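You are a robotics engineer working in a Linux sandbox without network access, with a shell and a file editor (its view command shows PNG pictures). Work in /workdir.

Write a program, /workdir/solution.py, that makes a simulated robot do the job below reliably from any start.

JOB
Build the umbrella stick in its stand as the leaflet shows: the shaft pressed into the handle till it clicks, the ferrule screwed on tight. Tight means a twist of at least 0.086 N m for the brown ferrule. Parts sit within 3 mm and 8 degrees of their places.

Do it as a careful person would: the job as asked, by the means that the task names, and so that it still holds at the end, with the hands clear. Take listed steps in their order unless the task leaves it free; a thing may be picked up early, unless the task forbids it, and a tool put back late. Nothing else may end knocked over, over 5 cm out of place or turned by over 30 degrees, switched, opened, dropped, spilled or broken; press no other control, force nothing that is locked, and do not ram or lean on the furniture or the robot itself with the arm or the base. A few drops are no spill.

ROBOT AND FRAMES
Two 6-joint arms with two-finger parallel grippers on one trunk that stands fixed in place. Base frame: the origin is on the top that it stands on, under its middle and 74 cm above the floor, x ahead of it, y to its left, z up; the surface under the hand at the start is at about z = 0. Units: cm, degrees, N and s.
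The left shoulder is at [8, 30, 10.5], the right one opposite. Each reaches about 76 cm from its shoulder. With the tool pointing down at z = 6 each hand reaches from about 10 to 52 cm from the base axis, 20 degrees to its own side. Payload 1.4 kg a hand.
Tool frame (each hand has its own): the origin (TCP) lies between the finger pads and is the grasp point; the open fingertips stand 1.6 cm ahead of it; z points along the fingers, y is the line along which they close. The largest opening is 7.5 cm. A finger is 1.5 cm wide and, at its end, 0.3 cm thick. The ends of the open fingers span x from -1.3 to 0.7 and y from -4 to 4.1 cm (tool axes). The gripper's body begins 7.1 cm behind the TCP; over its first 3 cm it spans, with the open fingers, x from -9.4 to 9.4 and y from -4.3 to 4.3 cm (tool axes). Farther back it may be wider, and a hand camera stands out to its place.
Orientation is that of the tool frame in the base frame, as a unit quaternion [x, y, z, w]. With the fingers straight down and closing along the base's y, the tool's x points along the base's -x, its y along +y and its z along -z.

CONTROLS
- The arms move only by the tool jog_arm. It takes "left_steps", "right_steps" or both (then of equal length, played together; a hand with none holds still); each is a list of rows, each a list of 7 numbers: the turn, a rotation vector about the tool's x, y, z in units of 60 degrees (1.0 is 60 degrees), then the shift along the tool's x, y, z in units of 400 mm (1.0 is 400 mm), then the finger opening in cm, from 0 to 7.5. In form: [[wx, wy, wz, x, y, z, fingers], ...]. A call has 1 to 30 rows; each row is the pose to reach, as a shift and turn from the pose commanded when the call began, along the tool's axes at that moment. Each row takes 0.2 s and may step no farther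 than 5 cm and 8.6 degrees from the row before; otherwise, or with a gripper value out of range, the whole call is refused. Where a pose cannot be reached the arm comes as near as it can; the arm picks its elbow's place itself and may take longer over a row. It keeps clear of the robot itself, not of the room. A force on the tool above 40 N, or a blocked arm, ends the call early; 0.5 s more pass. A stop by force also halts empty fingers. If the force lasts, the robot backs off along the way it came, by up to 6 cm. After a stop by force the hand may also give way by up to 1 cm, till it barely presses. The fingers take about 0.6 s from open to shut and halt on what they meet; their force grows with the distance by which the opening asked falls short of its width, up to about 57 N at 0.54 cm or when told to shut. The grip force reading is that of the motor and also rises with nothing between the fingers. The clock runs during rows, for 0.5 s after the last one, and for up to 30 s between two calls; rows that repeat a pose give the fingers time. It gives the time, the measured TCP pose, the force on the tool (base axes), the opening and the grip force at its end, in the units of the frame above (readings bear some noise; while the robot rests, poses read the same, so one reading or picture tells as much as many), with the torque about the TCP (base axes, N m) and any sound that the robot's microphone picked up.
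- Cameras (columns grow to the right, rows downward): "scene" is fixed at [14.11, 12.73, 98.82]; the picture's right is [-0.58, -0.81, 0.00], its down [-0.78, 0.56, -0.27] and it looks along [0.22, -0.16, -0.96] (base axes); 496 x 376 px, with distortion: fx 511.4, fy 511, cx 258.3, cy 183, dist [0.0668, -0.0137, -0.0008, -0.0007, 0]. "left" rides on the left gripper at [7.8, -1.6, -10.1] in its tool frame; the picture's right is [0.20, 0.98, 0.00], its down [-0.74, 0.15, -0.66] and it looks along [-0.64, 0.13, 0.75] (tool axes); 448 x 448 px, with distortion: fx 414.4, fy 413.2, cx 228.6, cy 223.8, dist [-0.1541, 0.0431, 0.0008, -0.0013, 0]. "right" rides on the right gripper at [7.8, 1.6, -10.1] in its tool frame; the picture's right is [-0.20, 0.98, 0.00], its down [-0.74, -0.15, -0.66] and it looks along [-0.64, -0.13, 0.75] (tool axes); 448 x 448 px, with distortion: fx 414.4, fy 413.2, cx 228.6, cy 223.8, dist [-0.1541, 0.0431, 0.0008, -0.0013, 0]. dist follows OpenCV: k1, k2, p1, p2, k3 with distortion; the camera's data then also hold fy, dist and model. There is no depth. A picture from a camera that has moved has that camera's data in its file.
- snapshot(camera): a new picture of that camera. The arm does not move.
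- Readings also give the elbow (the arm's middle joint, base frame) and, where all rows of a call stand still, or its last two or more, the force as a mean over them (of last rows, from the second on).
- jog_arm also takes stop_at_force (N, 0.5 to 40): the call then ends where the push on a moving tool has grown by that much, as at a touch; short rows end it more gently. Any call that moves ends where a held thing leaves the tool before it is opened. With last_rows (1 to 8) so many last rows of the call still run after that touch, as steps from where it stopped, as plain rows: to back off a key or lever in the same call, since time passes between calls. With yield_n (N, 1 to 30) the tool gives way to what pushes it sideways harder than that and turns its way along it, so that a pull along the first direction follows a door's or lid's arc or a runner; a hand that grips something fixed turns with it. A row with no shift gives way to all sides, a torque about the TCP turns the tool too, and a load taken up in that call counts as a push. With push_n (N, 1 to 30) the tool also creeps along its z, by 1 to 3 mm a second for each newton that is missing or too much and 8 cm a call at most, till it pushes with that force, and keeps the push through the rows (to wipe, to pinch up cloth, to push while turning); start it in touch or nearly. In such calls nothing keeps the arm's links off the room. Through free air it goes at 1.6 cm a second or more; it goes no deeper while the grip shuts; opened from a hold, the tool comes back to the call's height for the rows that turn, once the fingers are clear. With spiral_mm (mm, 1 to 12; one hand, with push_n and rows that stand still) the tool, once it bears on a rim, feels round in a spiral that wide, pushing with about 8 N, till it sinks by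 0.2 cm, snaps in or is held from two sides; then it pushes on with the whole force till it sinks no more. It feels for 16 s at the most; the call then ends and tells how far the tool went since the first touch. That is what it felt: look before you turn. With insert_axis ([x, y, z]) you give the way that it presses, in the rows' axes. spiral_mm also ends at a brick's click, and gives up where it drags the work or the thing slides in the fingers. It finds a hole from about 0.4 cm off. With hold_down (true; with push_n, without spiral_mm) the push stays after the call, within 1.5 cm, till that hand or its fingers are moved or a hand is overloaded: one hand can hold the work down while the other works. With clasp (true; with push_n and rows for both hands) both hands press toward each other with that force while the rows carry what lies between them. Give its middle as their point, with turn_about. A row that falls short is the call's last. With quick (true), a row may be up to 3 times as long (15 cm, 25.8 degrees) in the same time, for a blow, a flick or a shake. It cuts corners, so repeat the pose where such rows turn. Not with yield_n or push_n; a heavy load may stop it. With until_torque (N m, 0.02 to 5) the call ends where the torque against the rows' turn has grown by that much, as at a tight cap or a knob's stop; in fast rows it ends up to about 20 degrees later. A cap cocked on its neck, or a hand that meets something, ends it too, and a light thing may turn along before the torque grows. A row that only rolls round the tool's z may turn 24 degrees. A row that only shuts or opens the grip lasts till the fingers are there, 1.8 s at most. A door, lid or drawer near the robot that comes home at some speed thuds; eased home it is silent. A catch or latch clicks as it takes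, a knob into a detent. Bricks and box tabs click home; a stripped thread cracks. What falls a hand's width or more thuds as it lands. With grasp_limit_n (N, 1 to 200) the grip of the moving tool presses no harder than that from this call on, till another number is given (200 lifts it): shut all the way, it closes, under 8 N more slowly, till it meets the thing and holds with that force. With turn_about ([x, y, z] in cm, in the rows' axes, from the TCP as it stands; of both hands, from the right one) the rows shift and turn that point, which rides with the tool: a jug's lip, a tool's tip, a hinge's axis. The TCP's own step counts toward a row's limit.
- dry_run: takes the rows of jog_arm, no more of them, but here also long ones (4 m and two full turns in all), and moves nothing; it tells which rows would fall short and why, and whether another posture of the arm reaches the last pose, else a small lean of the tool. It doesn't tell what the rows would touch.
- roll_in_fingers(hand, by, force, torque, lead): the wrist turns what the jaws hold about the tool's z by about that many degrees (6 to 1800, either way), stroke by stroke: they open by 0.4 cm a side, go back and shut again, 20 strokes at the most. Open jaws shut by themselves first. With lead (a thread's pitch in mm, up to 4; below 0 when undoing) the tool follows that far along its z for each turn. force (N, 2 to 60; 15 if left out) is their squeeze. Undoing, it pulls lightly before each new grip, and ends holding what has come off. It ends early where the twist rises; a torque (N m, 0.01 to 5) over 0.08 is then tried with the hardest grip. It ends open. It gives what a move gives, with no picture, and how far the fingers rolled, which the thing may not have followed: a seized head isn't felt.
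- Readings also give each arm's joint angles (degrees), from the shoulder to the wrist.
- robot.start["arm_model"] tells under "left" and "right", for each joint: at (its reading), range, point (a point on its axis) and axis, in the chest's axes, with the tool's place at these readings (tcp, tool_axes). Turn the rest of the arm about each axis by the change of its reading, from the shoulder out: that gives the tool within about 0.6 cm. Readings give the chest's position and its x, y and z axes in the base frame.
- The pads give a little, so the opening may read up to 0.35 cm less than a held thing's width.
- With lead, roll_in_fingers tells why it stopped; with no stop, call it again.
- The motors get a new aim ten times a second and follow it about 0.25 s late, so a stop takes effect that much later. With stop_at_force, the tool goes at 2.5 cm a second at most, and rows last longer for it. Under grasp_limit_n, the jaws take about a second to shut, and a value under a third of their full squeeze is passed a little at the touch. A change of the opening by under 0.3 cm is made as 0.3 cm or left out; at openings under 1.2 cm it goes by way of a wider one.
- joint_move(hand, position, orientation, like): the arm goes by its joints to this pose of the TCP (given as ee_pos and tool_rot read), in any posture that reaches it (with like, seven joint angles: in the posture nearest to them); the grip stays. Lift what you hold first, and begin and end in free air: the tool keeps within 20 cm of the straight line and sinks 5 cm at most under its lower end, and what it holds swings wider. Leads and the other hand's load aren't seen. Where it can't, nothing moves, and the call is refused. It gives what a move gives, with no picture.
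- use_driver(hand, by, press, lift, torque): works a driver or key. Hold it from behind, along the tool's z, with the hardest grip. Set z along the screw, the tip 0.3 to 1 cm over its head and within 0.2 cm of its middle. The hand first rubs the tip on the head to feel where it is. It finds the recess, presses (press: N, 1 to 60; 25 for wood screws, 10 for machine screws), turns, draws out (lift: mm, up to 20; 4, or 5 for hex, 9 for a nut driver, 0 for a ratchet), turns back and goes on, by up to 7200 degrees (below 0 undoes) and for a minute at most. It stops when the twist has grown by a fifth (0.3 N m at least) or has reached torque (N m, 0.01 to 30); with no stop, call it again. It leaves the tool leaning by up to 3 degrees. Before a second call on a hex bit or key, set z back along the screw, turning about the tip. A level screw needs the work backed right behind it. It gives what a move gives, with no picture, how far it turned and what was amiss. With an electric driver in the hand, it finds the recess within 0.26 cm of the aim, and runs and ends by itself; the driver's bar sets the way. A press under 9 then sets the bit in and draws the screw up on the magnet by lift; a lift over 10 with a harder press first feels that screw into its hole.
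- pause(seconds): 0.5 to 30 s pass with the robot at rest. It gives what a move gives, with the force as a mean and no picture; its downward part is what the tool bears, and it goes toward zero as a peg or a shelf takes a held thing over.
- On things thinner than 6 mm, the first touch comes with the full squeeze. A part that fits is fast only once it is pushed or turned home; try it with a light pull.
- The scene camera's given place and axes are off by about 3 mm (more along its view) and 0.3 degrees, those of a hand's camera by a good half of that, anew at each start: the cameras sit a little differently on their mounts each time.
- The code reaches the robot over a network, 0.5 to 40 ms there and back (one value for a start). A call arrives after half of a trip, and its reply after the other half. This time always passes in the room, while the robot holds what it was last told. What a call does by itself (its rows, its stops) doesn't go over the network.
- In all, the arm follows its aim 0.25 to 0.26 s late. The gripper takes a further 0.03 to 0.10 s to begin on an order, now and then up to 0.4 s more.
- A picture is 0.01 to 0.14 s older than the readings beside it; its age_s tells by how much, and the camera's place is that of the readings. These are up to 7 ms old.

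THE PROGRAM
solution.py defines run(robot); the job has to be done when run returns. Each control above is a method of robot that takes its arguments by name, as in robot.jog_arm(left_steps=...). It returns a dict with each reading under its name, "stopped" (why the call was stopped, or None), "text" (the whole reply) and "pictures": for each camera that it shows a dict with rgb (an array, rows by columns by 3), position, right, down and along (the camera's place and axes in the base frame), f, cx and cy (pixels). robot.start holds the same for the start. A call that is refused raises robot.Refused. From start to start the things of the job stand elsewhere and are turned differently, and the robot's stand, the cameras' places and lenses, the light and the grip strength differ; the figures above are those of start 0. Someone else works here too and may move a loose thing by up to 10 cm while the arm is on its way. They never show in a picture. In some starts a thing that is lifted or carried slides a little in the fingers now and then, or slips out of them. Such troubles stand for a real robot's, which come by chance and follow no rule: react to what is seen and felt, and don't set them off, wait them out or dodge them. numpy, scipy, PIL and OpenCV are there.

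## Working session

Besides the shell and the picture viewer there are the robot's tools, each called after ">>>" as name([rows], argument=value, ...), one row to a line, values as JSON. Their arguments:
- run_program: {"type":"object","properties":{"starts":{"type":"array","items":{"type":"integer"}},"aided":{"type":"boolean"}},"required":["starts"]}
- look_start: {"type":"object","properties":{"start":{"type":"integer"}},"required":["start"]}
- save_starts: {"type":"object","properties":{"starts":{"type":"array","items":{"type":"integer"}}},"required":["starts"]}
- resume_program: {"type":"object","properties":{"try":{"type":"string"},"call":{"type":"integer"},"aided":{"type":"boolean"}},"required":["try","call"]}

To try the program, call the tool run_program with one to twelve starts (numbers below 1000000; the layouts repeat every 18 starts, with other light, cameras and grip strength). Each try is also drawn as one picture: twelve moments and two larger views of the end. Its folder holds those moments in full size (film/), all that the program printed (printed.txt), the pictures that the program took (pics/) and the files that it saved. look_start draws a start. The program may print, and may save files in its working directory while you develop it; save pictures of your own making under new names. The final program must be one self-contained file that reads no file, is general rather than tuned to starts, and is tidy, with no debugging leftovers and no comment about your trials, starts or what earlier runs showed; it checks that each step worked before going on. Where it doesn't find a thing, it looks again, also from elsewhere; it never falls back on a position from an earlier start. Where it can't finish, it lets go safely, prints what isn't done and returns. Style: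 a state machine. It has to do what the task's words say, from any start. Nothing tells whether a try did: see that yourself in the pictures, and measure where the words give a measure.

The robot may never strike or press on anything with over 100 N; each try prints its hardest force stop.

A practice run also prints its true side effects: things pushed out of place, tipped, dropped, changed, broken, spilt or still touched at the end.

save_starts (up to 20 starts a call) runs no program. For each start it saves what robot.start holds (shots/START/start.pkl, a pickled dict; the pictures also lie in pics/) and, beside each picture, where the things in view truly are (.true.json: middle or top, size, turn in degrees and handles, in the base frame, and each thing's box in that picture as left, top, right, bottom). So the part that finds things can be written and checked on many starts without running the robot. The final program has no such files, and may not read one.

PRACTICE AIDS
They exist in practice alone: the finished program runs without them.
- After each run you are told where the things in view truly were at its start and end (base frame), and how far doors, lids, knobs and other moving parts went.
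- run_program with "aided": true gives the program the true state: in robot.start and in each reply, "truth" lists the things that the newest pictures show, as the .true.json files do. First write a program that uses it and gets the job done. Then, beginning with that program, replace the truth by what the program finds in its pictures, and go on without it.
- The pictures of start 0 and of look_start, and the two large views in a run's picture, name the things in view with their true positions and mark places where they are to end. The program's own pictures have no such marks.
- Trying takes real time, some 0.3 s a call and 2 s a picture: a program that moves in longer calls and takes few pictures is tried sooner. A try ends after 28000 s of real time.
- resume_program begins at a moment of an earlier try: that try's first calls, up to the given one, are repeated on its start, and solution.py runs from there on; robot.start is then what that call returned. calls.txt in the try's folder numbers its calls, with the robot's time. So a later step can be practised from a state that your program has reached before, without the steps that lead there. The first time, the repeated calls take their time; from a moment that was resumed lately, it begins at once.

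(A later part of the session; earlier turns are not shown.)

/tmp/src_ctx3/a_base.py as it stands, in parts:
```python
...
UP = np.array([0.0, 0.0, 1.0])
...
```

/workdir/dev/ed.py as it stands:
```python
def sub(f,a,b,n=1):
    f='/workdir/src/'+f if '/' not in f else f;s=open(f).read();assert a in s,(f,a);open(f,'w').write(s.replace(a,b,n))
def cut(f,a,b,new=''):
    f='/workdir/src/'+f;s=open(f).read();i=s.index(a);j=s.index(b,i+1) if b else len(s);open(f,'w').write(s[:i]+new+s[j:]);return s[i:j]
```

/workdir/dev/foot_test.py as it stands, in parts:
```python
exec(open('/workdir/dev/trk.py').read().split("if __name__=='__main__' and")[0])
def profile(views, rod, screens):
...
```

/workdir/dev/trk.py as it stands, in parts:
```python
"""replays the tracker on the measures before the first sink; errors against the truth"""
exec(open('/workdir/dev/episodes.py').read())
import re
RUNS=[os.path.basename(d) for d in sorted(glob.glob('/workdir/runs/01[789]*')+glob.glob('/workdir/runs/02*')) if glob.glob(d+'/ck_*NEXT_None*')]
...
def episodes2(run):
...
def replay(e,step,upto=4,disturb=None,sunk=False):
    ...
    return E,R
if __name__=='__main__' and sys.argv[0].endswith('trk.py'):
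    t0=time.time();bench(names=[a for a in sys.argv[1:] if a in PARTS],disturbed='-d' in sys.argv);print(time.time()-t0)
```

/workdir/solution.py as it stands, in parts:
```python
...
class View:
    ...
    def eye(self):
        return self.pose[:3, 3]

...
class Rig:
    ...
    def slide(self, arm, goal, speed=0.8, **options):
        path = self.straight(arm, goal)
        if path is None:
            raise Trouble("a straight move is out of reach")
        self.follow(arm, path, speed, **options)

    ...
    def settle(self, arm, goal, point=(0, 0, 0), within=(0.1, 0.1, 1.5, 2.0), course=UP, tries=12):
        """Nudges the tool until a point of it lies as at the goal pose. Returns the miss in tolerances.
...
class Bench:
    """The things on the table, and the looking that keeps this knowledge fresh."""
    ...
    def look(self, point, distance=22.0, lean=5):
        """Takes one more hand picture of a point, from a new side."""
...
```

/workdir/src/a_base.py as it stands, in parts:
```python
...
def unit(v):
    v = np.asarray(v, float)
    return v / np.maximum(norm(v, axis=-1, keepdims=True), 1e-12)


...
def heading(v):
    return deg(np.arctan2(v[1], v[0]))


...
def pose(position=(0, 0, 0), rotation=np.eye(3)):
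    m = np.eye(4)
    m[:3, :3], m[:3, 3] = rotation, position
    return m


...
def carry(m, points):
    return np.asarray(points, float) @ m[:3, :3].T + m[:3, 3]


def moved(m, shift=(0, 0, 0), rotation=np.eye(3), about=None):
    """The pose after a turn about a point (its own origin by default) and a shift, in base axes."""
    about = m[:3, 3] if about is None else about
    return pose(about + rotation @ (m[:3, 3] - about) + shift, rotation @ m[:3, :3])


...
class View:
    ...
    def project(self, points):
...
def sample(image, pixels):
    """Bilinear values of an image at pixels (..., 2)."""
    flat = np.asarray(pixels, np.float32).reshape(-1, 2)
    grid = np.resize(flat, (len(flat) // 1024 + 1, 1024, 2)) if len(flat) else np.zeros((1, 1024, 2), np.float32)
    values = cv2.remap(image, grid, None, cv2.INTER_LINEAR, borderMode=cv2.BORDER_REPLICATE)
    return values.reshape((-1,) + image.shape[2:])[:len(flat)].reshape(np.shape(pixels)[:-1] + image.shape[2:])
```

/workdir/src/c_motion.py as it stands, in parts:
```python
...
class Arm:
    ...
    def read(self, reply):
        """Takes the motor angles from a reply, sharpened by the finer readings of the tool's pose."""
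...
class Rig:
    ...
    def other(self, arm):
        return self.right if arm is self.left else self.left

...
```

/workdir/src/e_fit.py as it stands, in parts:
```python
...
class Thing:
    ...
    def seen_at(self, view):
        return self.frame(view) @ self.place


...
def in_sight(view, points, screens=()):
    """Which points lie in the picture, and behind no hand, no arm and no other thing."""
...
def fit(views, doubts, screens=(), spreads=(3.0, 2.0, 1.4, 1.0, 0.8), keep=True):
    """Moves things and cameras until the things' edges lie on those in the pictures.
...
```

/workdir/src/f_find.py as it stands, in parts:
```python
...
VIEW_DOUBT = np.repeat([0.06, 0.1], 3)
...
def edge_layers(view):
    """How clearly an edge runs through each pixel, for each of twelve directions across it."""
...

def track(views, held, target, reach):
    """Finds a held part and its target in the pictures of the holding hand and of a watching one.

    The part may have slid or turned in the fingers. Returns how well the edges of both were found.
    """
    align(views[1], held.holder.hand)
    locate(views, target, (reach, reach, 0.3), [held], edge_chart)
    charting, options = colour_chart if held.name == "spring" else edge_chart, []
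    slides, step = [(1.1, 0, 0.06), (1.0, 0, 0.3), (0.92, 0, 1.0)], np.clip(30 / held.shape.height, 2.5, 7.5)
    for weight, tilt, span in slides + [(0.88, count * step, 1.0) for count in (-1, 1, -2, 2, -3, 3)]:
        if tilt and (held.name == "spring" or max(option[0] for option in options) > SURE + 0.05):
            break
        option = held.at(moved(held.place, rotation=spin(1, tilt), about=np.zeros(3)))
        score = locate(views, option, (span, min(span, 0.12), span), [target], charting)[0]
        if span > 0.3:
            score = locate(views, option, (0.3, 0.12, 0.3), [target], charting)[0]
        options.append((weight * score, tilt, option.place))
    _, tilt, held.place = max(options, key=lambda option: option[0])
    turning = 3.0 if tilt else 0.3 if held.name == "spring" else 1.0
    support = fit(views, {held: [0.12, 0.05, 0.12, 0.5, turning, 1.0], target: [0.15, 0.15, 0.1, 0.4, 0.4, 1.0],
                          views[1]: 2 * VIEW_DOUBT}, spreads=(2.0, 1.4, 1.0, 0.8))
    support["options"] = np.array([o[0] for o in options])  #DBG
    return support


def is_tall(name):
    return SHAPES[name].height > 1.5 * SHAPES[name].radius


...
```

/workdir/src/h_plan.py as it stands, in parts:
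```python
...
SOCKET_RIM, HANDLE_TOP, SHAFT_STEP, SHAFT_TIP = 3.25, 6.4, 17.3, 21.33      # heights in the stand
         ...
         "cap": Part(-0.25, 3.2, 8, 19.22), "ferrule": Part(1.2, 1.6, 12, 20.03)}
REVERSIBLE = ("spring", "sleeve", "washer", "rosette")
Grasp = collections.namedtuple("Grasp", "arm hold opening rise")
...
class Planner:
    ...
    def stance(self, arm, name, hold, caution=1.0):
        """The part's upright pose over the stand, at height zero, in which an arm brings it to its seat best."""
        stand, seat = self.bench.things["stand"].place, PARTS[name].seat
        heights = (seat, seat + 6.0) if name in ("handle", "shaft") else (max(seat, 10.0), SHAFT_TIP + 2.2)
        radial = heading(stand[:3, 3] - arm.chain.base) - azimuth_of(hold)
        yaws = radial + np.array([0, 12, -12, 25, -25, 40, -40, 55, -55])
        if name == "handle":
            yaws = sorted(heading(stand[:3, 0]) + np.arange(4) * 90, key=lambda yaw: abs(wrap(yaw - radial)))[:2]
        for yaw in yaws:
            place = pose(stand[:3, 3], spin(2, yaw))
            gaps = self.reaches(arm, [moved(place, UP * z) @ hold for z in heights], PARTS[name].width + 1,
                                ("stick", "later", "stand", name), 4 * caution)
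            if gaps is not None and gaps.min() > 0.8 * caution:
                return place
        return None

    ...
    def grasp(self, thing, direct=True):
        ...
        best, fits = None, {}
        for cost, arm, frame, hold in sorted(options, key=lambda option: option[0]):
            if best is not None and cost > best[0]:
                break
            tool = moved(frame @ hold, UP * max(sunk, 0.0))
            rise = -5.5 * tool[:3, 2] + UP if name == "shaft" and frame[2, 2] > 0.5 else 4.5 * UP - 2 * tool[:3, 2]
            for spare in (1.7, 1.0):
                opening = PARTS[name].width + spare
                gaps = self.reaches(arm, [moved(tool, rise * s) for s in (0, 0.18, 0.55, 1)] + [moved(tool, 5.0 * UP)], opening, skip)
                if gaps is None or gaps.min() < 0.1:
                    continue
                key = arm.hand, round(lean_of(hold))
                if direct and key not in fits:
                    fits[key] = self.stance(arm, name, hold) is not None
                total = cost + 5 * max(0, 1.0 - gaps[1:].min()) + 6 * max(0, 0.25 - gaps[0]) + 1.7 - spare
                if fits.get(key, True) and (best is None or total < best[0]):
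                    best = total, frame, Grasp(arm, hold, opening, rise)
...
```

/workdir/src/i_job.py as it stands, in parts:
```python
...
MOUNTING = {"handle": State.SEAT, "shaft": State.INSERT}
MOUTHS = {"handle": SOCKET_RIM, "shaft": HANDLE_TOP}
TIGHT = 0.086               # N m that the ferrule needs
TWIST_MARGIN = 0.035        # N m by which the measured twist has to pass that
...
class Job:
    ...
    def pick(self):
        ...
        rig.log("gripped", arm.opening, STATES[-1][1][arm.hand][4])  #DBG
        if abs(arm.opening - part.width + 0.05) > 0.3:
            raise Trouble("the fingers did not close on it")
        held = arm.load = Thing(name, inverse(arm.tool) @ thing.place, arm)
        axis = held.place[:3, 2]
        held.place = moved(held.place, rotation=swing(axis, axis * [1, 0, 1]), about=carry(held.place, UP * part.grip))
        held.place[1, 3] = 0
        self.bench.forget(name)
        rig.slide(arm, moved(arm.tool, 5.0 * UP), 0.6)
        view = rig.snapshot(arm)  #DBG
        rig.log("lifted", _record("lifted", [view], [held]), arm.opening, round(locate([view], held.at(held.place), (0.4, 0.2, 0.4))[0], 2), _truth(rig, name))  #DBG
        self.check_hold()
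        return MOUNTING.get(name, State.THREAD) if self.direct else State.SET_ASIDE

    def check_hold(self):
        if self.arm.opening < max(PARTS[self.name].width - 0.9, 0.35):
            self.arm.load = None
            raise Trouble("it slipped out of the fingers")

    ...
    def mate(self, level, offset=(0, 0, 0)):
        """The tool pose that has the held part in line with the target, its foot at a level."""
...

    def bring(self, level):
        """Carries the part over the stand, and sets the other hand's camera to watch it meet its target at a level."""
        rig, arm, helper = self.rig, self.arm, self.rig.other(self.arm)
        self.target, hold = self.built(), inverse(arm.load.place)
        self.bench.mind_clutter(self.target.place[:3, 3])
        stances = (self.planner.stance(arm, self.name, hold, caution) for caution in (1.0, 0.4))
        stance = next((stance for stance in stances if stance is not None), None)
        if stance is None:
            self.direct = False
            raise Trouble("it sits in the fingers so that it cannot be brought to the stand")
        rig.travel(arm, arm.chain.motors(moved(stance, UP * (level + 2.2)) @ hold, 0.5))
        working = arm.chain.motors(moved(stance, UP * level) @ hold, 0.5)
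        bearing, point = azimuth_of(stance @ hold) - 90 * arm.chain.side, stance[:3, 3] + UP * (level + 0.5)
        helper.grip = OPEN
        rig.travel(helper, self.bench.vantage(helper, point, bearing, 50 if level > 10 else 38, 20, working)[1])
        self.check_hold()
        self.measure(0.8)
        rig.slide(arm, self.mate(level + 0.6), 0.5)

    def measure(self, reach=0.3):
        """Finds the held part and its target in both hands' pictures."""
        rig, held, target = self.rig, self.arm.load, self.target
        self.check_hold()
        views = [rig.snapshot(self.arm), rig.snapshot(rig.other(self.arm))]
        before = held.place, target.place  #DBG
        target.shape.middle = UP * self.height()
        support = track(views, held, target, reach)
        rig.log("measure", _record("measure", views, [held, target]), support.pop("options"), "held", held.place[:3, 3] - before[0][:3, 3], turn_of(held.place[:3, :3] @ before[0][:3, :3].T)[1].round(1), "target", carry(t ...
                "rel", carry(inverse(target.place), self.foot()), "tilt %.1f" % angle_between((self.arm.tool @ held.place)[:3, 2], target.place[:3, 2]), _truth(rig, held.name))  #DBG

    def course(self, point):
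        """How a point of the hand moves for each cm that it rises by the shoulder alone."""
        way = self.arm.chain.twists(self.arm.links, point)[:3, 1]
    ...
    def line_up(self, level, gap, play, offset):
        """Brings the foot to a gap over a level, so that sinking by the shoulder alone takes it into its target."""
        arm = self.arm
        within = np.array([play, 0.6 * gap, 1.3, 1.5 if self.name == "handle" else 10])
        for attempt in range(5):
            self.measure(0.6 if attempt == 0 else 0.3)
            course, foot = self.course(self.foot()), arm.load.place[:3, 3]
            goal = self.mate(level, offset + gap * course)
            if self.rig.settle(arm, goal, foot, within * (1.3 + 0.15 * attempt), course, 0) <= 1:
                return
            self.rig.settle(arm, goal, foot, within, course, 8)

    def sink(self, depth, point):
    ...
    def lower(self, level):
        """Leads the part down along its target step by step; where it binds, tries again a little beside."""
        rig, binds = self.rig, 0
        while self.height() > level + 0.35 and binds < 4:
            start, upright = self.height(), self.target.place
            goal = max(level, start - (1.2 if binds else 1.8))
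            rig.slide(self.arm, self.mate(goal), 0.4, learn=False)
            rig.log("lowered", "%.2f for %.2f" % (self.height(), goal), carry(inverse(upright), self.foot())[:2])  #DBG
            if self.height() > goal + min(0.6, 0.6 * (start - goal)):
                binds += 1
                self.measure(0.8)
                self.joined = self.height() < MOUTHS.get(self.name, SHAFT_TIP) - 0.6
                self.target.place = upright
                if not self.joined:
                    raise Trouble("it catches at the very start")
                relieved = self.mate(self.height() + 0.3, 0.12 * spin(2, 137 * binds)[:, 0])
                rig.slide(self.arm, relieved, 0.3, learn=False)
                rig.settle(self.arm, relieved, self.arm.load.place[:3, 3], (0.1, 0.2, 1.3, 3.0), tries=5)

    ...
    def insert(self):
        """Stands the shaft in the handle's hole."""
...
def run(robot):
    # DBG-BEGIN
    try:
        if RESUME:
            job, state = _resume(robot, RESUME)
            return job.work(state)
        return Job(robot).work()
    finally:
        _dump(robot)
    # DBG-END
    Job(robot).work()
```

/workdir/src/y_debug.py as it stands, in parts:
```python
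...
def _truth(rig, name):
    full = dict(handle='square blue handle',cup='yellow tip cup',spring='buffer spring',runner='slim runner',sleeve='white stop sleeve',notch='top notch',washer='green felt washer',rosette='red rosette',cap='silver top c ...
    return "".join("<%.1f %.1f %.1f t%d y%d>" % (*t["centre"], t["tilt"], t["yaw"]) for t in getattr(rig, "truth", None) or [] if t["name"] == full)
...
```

View /workdir/v/a.png

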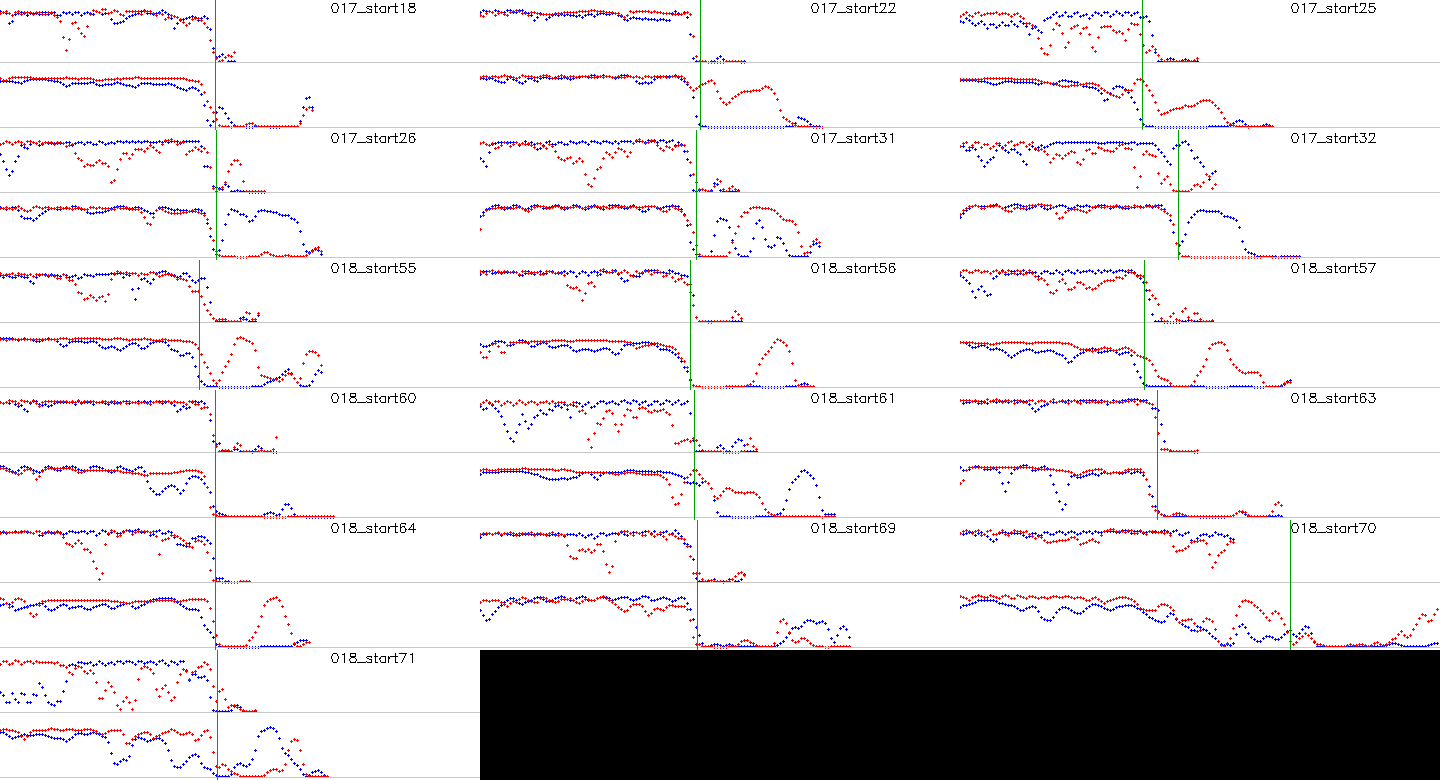

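```bash
cd /workdir && for r in runs/017* runs/018*; do echo -n "$(basename $r): "; awk '/== /{st=$4" "$5} /settle 8/{ if ($5>3) printf "%s:%s ", st, $5}' $r/log.txt | cut -c1-300; echo; done
python - <<'EOF'
import sys;sys.path.insert(0,'/workdir/dev')
from ed import sub,cut
sub('f_find.py','''def track(views''','''def find_foot(views, rod, screens):
    """Slides a rod along its axis to where its two sides end in the pictures. Returns whether that was far."""
    levels, evidence = np.arange(70, -90, -1) * 0.05, 0
    for view in views:
        axis = carry(rod.seen_at(view), np.outer(levels, UP))
        side = rod.shape.radius * unit(np.cross(axis[0] - axis[1], view.eye - axis))
        pixels = view.project([axis + side, axis - side])
        edges = sample(edge_layers(view)[round(heading(pixels[0, 0] - pixels[1, 0]) / 15) % 12], pixels)
        evidence += in_sight(view, axis, screens) * (edges.min(0) - 0.25)
    gains = np.cumsum(evidence) - evidence[levels >= 0].sum()
    if gains.max() > 3:
        rod.place = rod.place @ pose(UP * levels[gains.argmax()])
    return gains.max() > 3


def track(views''')
cut('f_find.py','''    support = fit(views, {held: [0.12''','''def is_tall''','''    doubts = {held: [0.12, 0.05, 0.12, 0.5, turning, 1.0], target: [0.15, 0.15, 0.1, 0.4, 0.4, 1.0], views[1]: 2 * VIEW_DOUBT}
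    for _ in range(3):
        support = fit(views, doubts, spreads=(2.0, 1.4, 1.0, 0.8))  #DBG
        # DBG-BEGIN
        if False:
        # DBG-END
        fit(views, doubts, spreads=(2.0, 1.4, 1.0, 0.8))
        if held.name != "shaft" or not find_foot(views, held, [target]):
            break
    support["options"] = np.array([o[0] for o in options])  #DBG
    return support  #DBG


''')
sub('f_find.py','''        support = fit(views, doubts, spreads=(2.0, 1.4, 1.0, 0.8))  #DBG
        # DBG-BEGIN
        if False:
        # DBG-END
''','')
sub('f_find.py','''    support["options"] = np.array([o[0] for o in options])  #DBG
    return support  #DBG
''','''    return np.array([o[0] for o in options])  #DBG
''')
sub('f_find.py','''    """Finds a held part and its target in the pictures of the holding hand and of a watching one.

    The part may have slid or turned in the fingers. Returns how well the edges of both were found.
    """''','''    """Finds a held part, which may have slid or turned in the fingers, and its target in two hands' pictures."""''')
sub('i_job.py','''        support = track(views, held, target, reach)
''','''        # DBG-BEGIN
        options = track(views, held, target, reach)
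        return \\
''')
sub('i_job.py','support.pop("options")','options')
sub('i_job.py',', np.array([v[0] for v in support.values()]).round(1),  #DBG',',  #DBG')
sub('i_job.py','''_truth(rig, held.name))  #DBG
''','''_truth(rig, held.name))  #DBG
        # DBG-END
        track(views, held, target, reach)
''')
sub('h_plan.py','''REVERSIBLE =''','''LIFT = collections.defaultdict(lambda: 5.0, shaft=9.0)       # how far a part is lifted before it is carried off
HOVER = collections.defaultdict(lambda: 2.2, shaft=4.5)      # how high it arrives over what it goes into or onto
MOUTHS = collections.defaultdict(lambda: SHAFT_TIP, handle=SOCKET_RIM, shaft=HANDLE_TOP)
REVERSIBLE =''')
sub('i_job.py','MOUTHS = {"handle": SOCKET_RIM, "shaft": HANDLE_TOP}\n','')
sub('i_job.py','MOUTHS.get(self.name, SHAFT_TIP)','MOUTHS[self.name]')
sub('h_plan.py','heights = (seat, seat + 6.0) if name in ("handle", "shaft") else (max(seat, 10.0), SHAFT_TIP + 2.2)','heights = seat if name in ("handle", "shaft") else max(seat, 10.0), MOUTHS[name] + HOVER[name]')
sub('h_plan.py','moved(tool, 5.0 * UP)','moved(tool, LIFT[name] * UP)')
sub('i_job.py','moved(arm.tool, 5.0 * UP)','moved(arm.tool, LIFT[name] * UP)')
sub('i_job.py','''    def bring(self, level):
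        """Carries the part over the stand, and sets the other hand's camera to watch it meet its target at a level."""
        rig, arm, helper = self.rig, self.arm, self.rig.other(self.arm)
''','''    def bring(self):
        """Carries the part over the stand, and sets the other hand's camera to watch it meet its target."""
        rig, arm, helper, level = self.rig, self.arm, self.rig.other(self.arm), MOUTHS[self.name]
''')
sub('i_job.py','UP * (level + 2.2))','UP * (level + HOVER[self.name]))')
for n in('SOCKET_RIM','HANDLE_TOP','SHAFT_TIP'): sub('i_job.py',f'self.bring({n})','self.bring()')
EOF
cat > dev/foot_test2.py <<'EOF'
exec(open('/workdir/dev/trk.py').read().split("if __name__=='__main__' and")[0])
import multiprocessing as mp
E=[e for r in RUNS for e in episodes2(r) if e['name']=='shaft']
def one(e):
    out=[e['run']]
    for s in(0,-1.5,1.2,2.4,3.5):
        d=np.zeros(7);d[:3]=e['prior'][:3,2]*s
        out.append(' '.join('%.2f'%r['z'] for r in replay(e,default,3 if s else 12,d,sunk=not s)))
    return ' | '.join(out)
for r in mp.Pool(2).imap(one,E): print(r)
EOF
OMP_NUM_THREADS=1 python dev/foot_test2.py 2>&1 | tail -20
```

```text
017_start18: THREAD ferrule:3.1 

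017_start22: 
017_start25: THREAD rosette:4.6 THREAD cap:6.8 THREAD cap:6.0 THREAD cap:7.2 THREAD cap:6.2 THREAD cap:10.3 THREAD cap:9.1 THREAD cap:8.1 THREAD cap:10.6 THREAD cap:8.2 THREAD cap:3.5 THREAD cap:3.7 

017_start26: THREAD sleeve:4.2 

017_start31: 
017_start32: 
018_start55: 
018_start56: 
018_start57: 
018_start60: THREAD runner:4.6 

018_start61: 
018_start63: INSERT shaft:3.6 THREAD runner:4.6 

018_start64: 
018_start66: 
018_start69: 
018_start70: INSERT shaft:20.7 INSERT shaft:20.1 INSERT shaft:20.4 INSERT shaft:18.7 INSERT shaft:14.8 INSERT shaft:8.1 INSERT shaft:5.3 INSERT shaft:5.9 INSERT shaft:6.8 INSERT shaft:3.9 

018_start71: 
017_start18 | 0.08 0.07 0.05 0.05 0.30 | 0.09 0.06 0.02 | 0.09 0.06 0.05 | 0.09 0.06 0.05 | 0.02 0.06 0.02
017_start22 | 0.17 0.09 0.06 0.07 0.11 | 0.17 0.09 0.06 | 0.17 0.09 0.06 | 0.17 0.09 0.06 | 0.17 0.09 0.06
017_start25 | 0.04 -0.00 0.10 0.01 0.08 | 0.05 -0.25 0.09 | 0.03 0.01 0.10 | 0.03 -0.00 0.10 | 0.02 0.00 0.10
017_start26 | 0.10 -0.06 0.03 0.03 0.07 0.14 | 0.11 -0.06 0.02 | 0.09 -0.06 0.02 | 0.09 -0.06 0.02 | 0.09 -0.06 0.03
017_start31 | 0.10 0.08 0.01 0.19 | 0.12 0.08 0.00 | 0.10 0.08 0.00 | 0.13 0.08 0.01 | 0.13 0.08 0.01
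017_start32 | 0.14 0.05 0.11 0.11 -0.07 -0.06 0.13 | 0.14 -0.20 0.11 | 0.14 -0.17 -0.06 | 0.14 -0.19 0.11 | 0.15 0.05 0.11
018_start55 | -0.17 0.06 0.05 0.26 | 0.17 0.05 0.05 | 0.16 0.05 0.05 | 0.16 0.05 0.05 | 0.14 0.05 0.05
018_start56 | 0.01 0.04 0.12 0.12 0.28 0.22 | 0.02 0.04 0.12 | 0.02 0.04 0.12 | 0.02 0.04 0.12 | 0.00 0.04 0.12
018_start57 | 0.05 0.02 0.01 0.19 | -0.07 0.02 0.01 | -0.07 0.02 0.01 | -0.37 0.02 0.01 | -0.38 0.01 0.01
018_start60 | 0.09 -0.04 -0.02 0.06 0.01 0.11 | 0.13 -0.04 -0.02 | 0.11 -0.04 -0.02 | 0.10 -0.04 -0.02 | 0.11 -0.04 -0.02
018_start61 | 0.07 -0.04 0.06 0.15 | -0.35 -0.05 0.06 | -0.36 -0.36 -0.42 | 0.07 -0.04 0.06 | 0.05 -0.04 0.07
018_start63 | -0.20 -0.05 0.03 0.07 0.12 | 0.14 0.08 0.03 | 0.12 0.08 0.03 | 0.12 0.08 0.04 | 0.11 0.07 0.03
018_start64 | 0.09 0.11 0.06 0.05 0.03 | 0.11 0.11 0.06 | 0.10 0.11 0.06 | 0.09 0.11 0.06 | 0.09 0.11 0.06
018_start69 | 0.12 -0.08 0.03 0.06 0.05 0.07 | 0.15 -0.08 0.03 | 0.12 -0.08 0.03 | 0.13 -0.08 0.03 | 0.14 -0.08 0.03
018_start70 | 0.81 0.05 0.03 0.03 0.04 0.02 0.16 0.21 -0.02 -0.10 -0.07 -0.04 | 0.31 0.06 0.04 | 0.94 0.71 0.02 | 0.96 0.91 0.03 | 1.85 1.57 0.03
018_start71 | 0.12 0.07 0.08 0.04 0.22 | 0.12 0.06 0.08 | 0.11 0.07 0.08 | 0.11 -0.27 -0.16 | 0.11 0.06 0.07
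```

```bash
cd /workdir && python - <<'EOF'
import sys;sys.path.insert(0,'/workdir/dev')
from ed import sub,cut
sub('i_job.py','''        self.check_hold()
        self.measure(0.8)
        rig.slide(arm, self.mate(level + 0.6), 0.5)
''','''        for gap in np.arange(HOVER[self.name] - 1.6, 0, -2.3):
            self.measure(0.8)
            rig.slide(arm, self.mate(level + gap), 0.5)
''')
sub('i_job.py','''            self.rig.settle(arm, goal, foot, within, course, 8)
''','''            if self.rig.settle(arm, goal, foot, within, course, 8) > 7:
                self.rig.slide(arm, moved(arm.tool, 1.8 * UP), 0.4, learn=False)
''')
sub('i_job.py','''        """Brings the foot to a gap over a level, so that sinking by the shoulder alone takes it into its target."""''','''        """Brings the foot to a gap over a level, so that sinking by the shoulder alone takes it into its target.

        A part that will not go there rests on something, and is lifted for a better look.
        """''')
EOF
cat > dev/x_thorough.py <<'EOF'
_ff = Bench.find_fixtures
Bench.find_fixtures = lambda s, thorough: _ff(s, thorough or s.scenes[0].eye[1] < -60)
EOF
python dev/build.py final && python -m pyflakes solution.py 2>&1 | head; python dev/build.py extra dev/x_thorough.py; cp -r src /tmp/src_bak_019; sed -n '/def line_up/,/def sink/p' src/i_job.py
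```

```text
python3.13: No module named pyflakes
    def line_up(self, level, gap, play, offset):
        """Brings the foot to a gap over a level, so that sinking by the shoulder alone takes it into its target.

        A part that will not go there rests on something, and is lifted for a better look.
        """
        arm = self.arm
        within = np.array([play, 0.6 * gap, 1.3, 1.5 if self.name == "handle" else 10])
        for attempt in range(5):
            self.measure(0.6 if attempt == 0 else 0.3)
            course, foot = self.course(self.foot()), arm.load.place[:3, 3]
            goal = self.mate(level, offset + gap * course)
            if self.rig.settle(arm, goal, foot, within * (1.3 + 0.15 * attempt), course, 0) <= 1:
                return
            if self.rig.settle(arm, goal, foot, within, course, 8) > 7:
                self.rig.slide(arm, moved(arm.tool, 1.8 * UP), 0.4, learn=False)

    def sink(self, depth, point):
```

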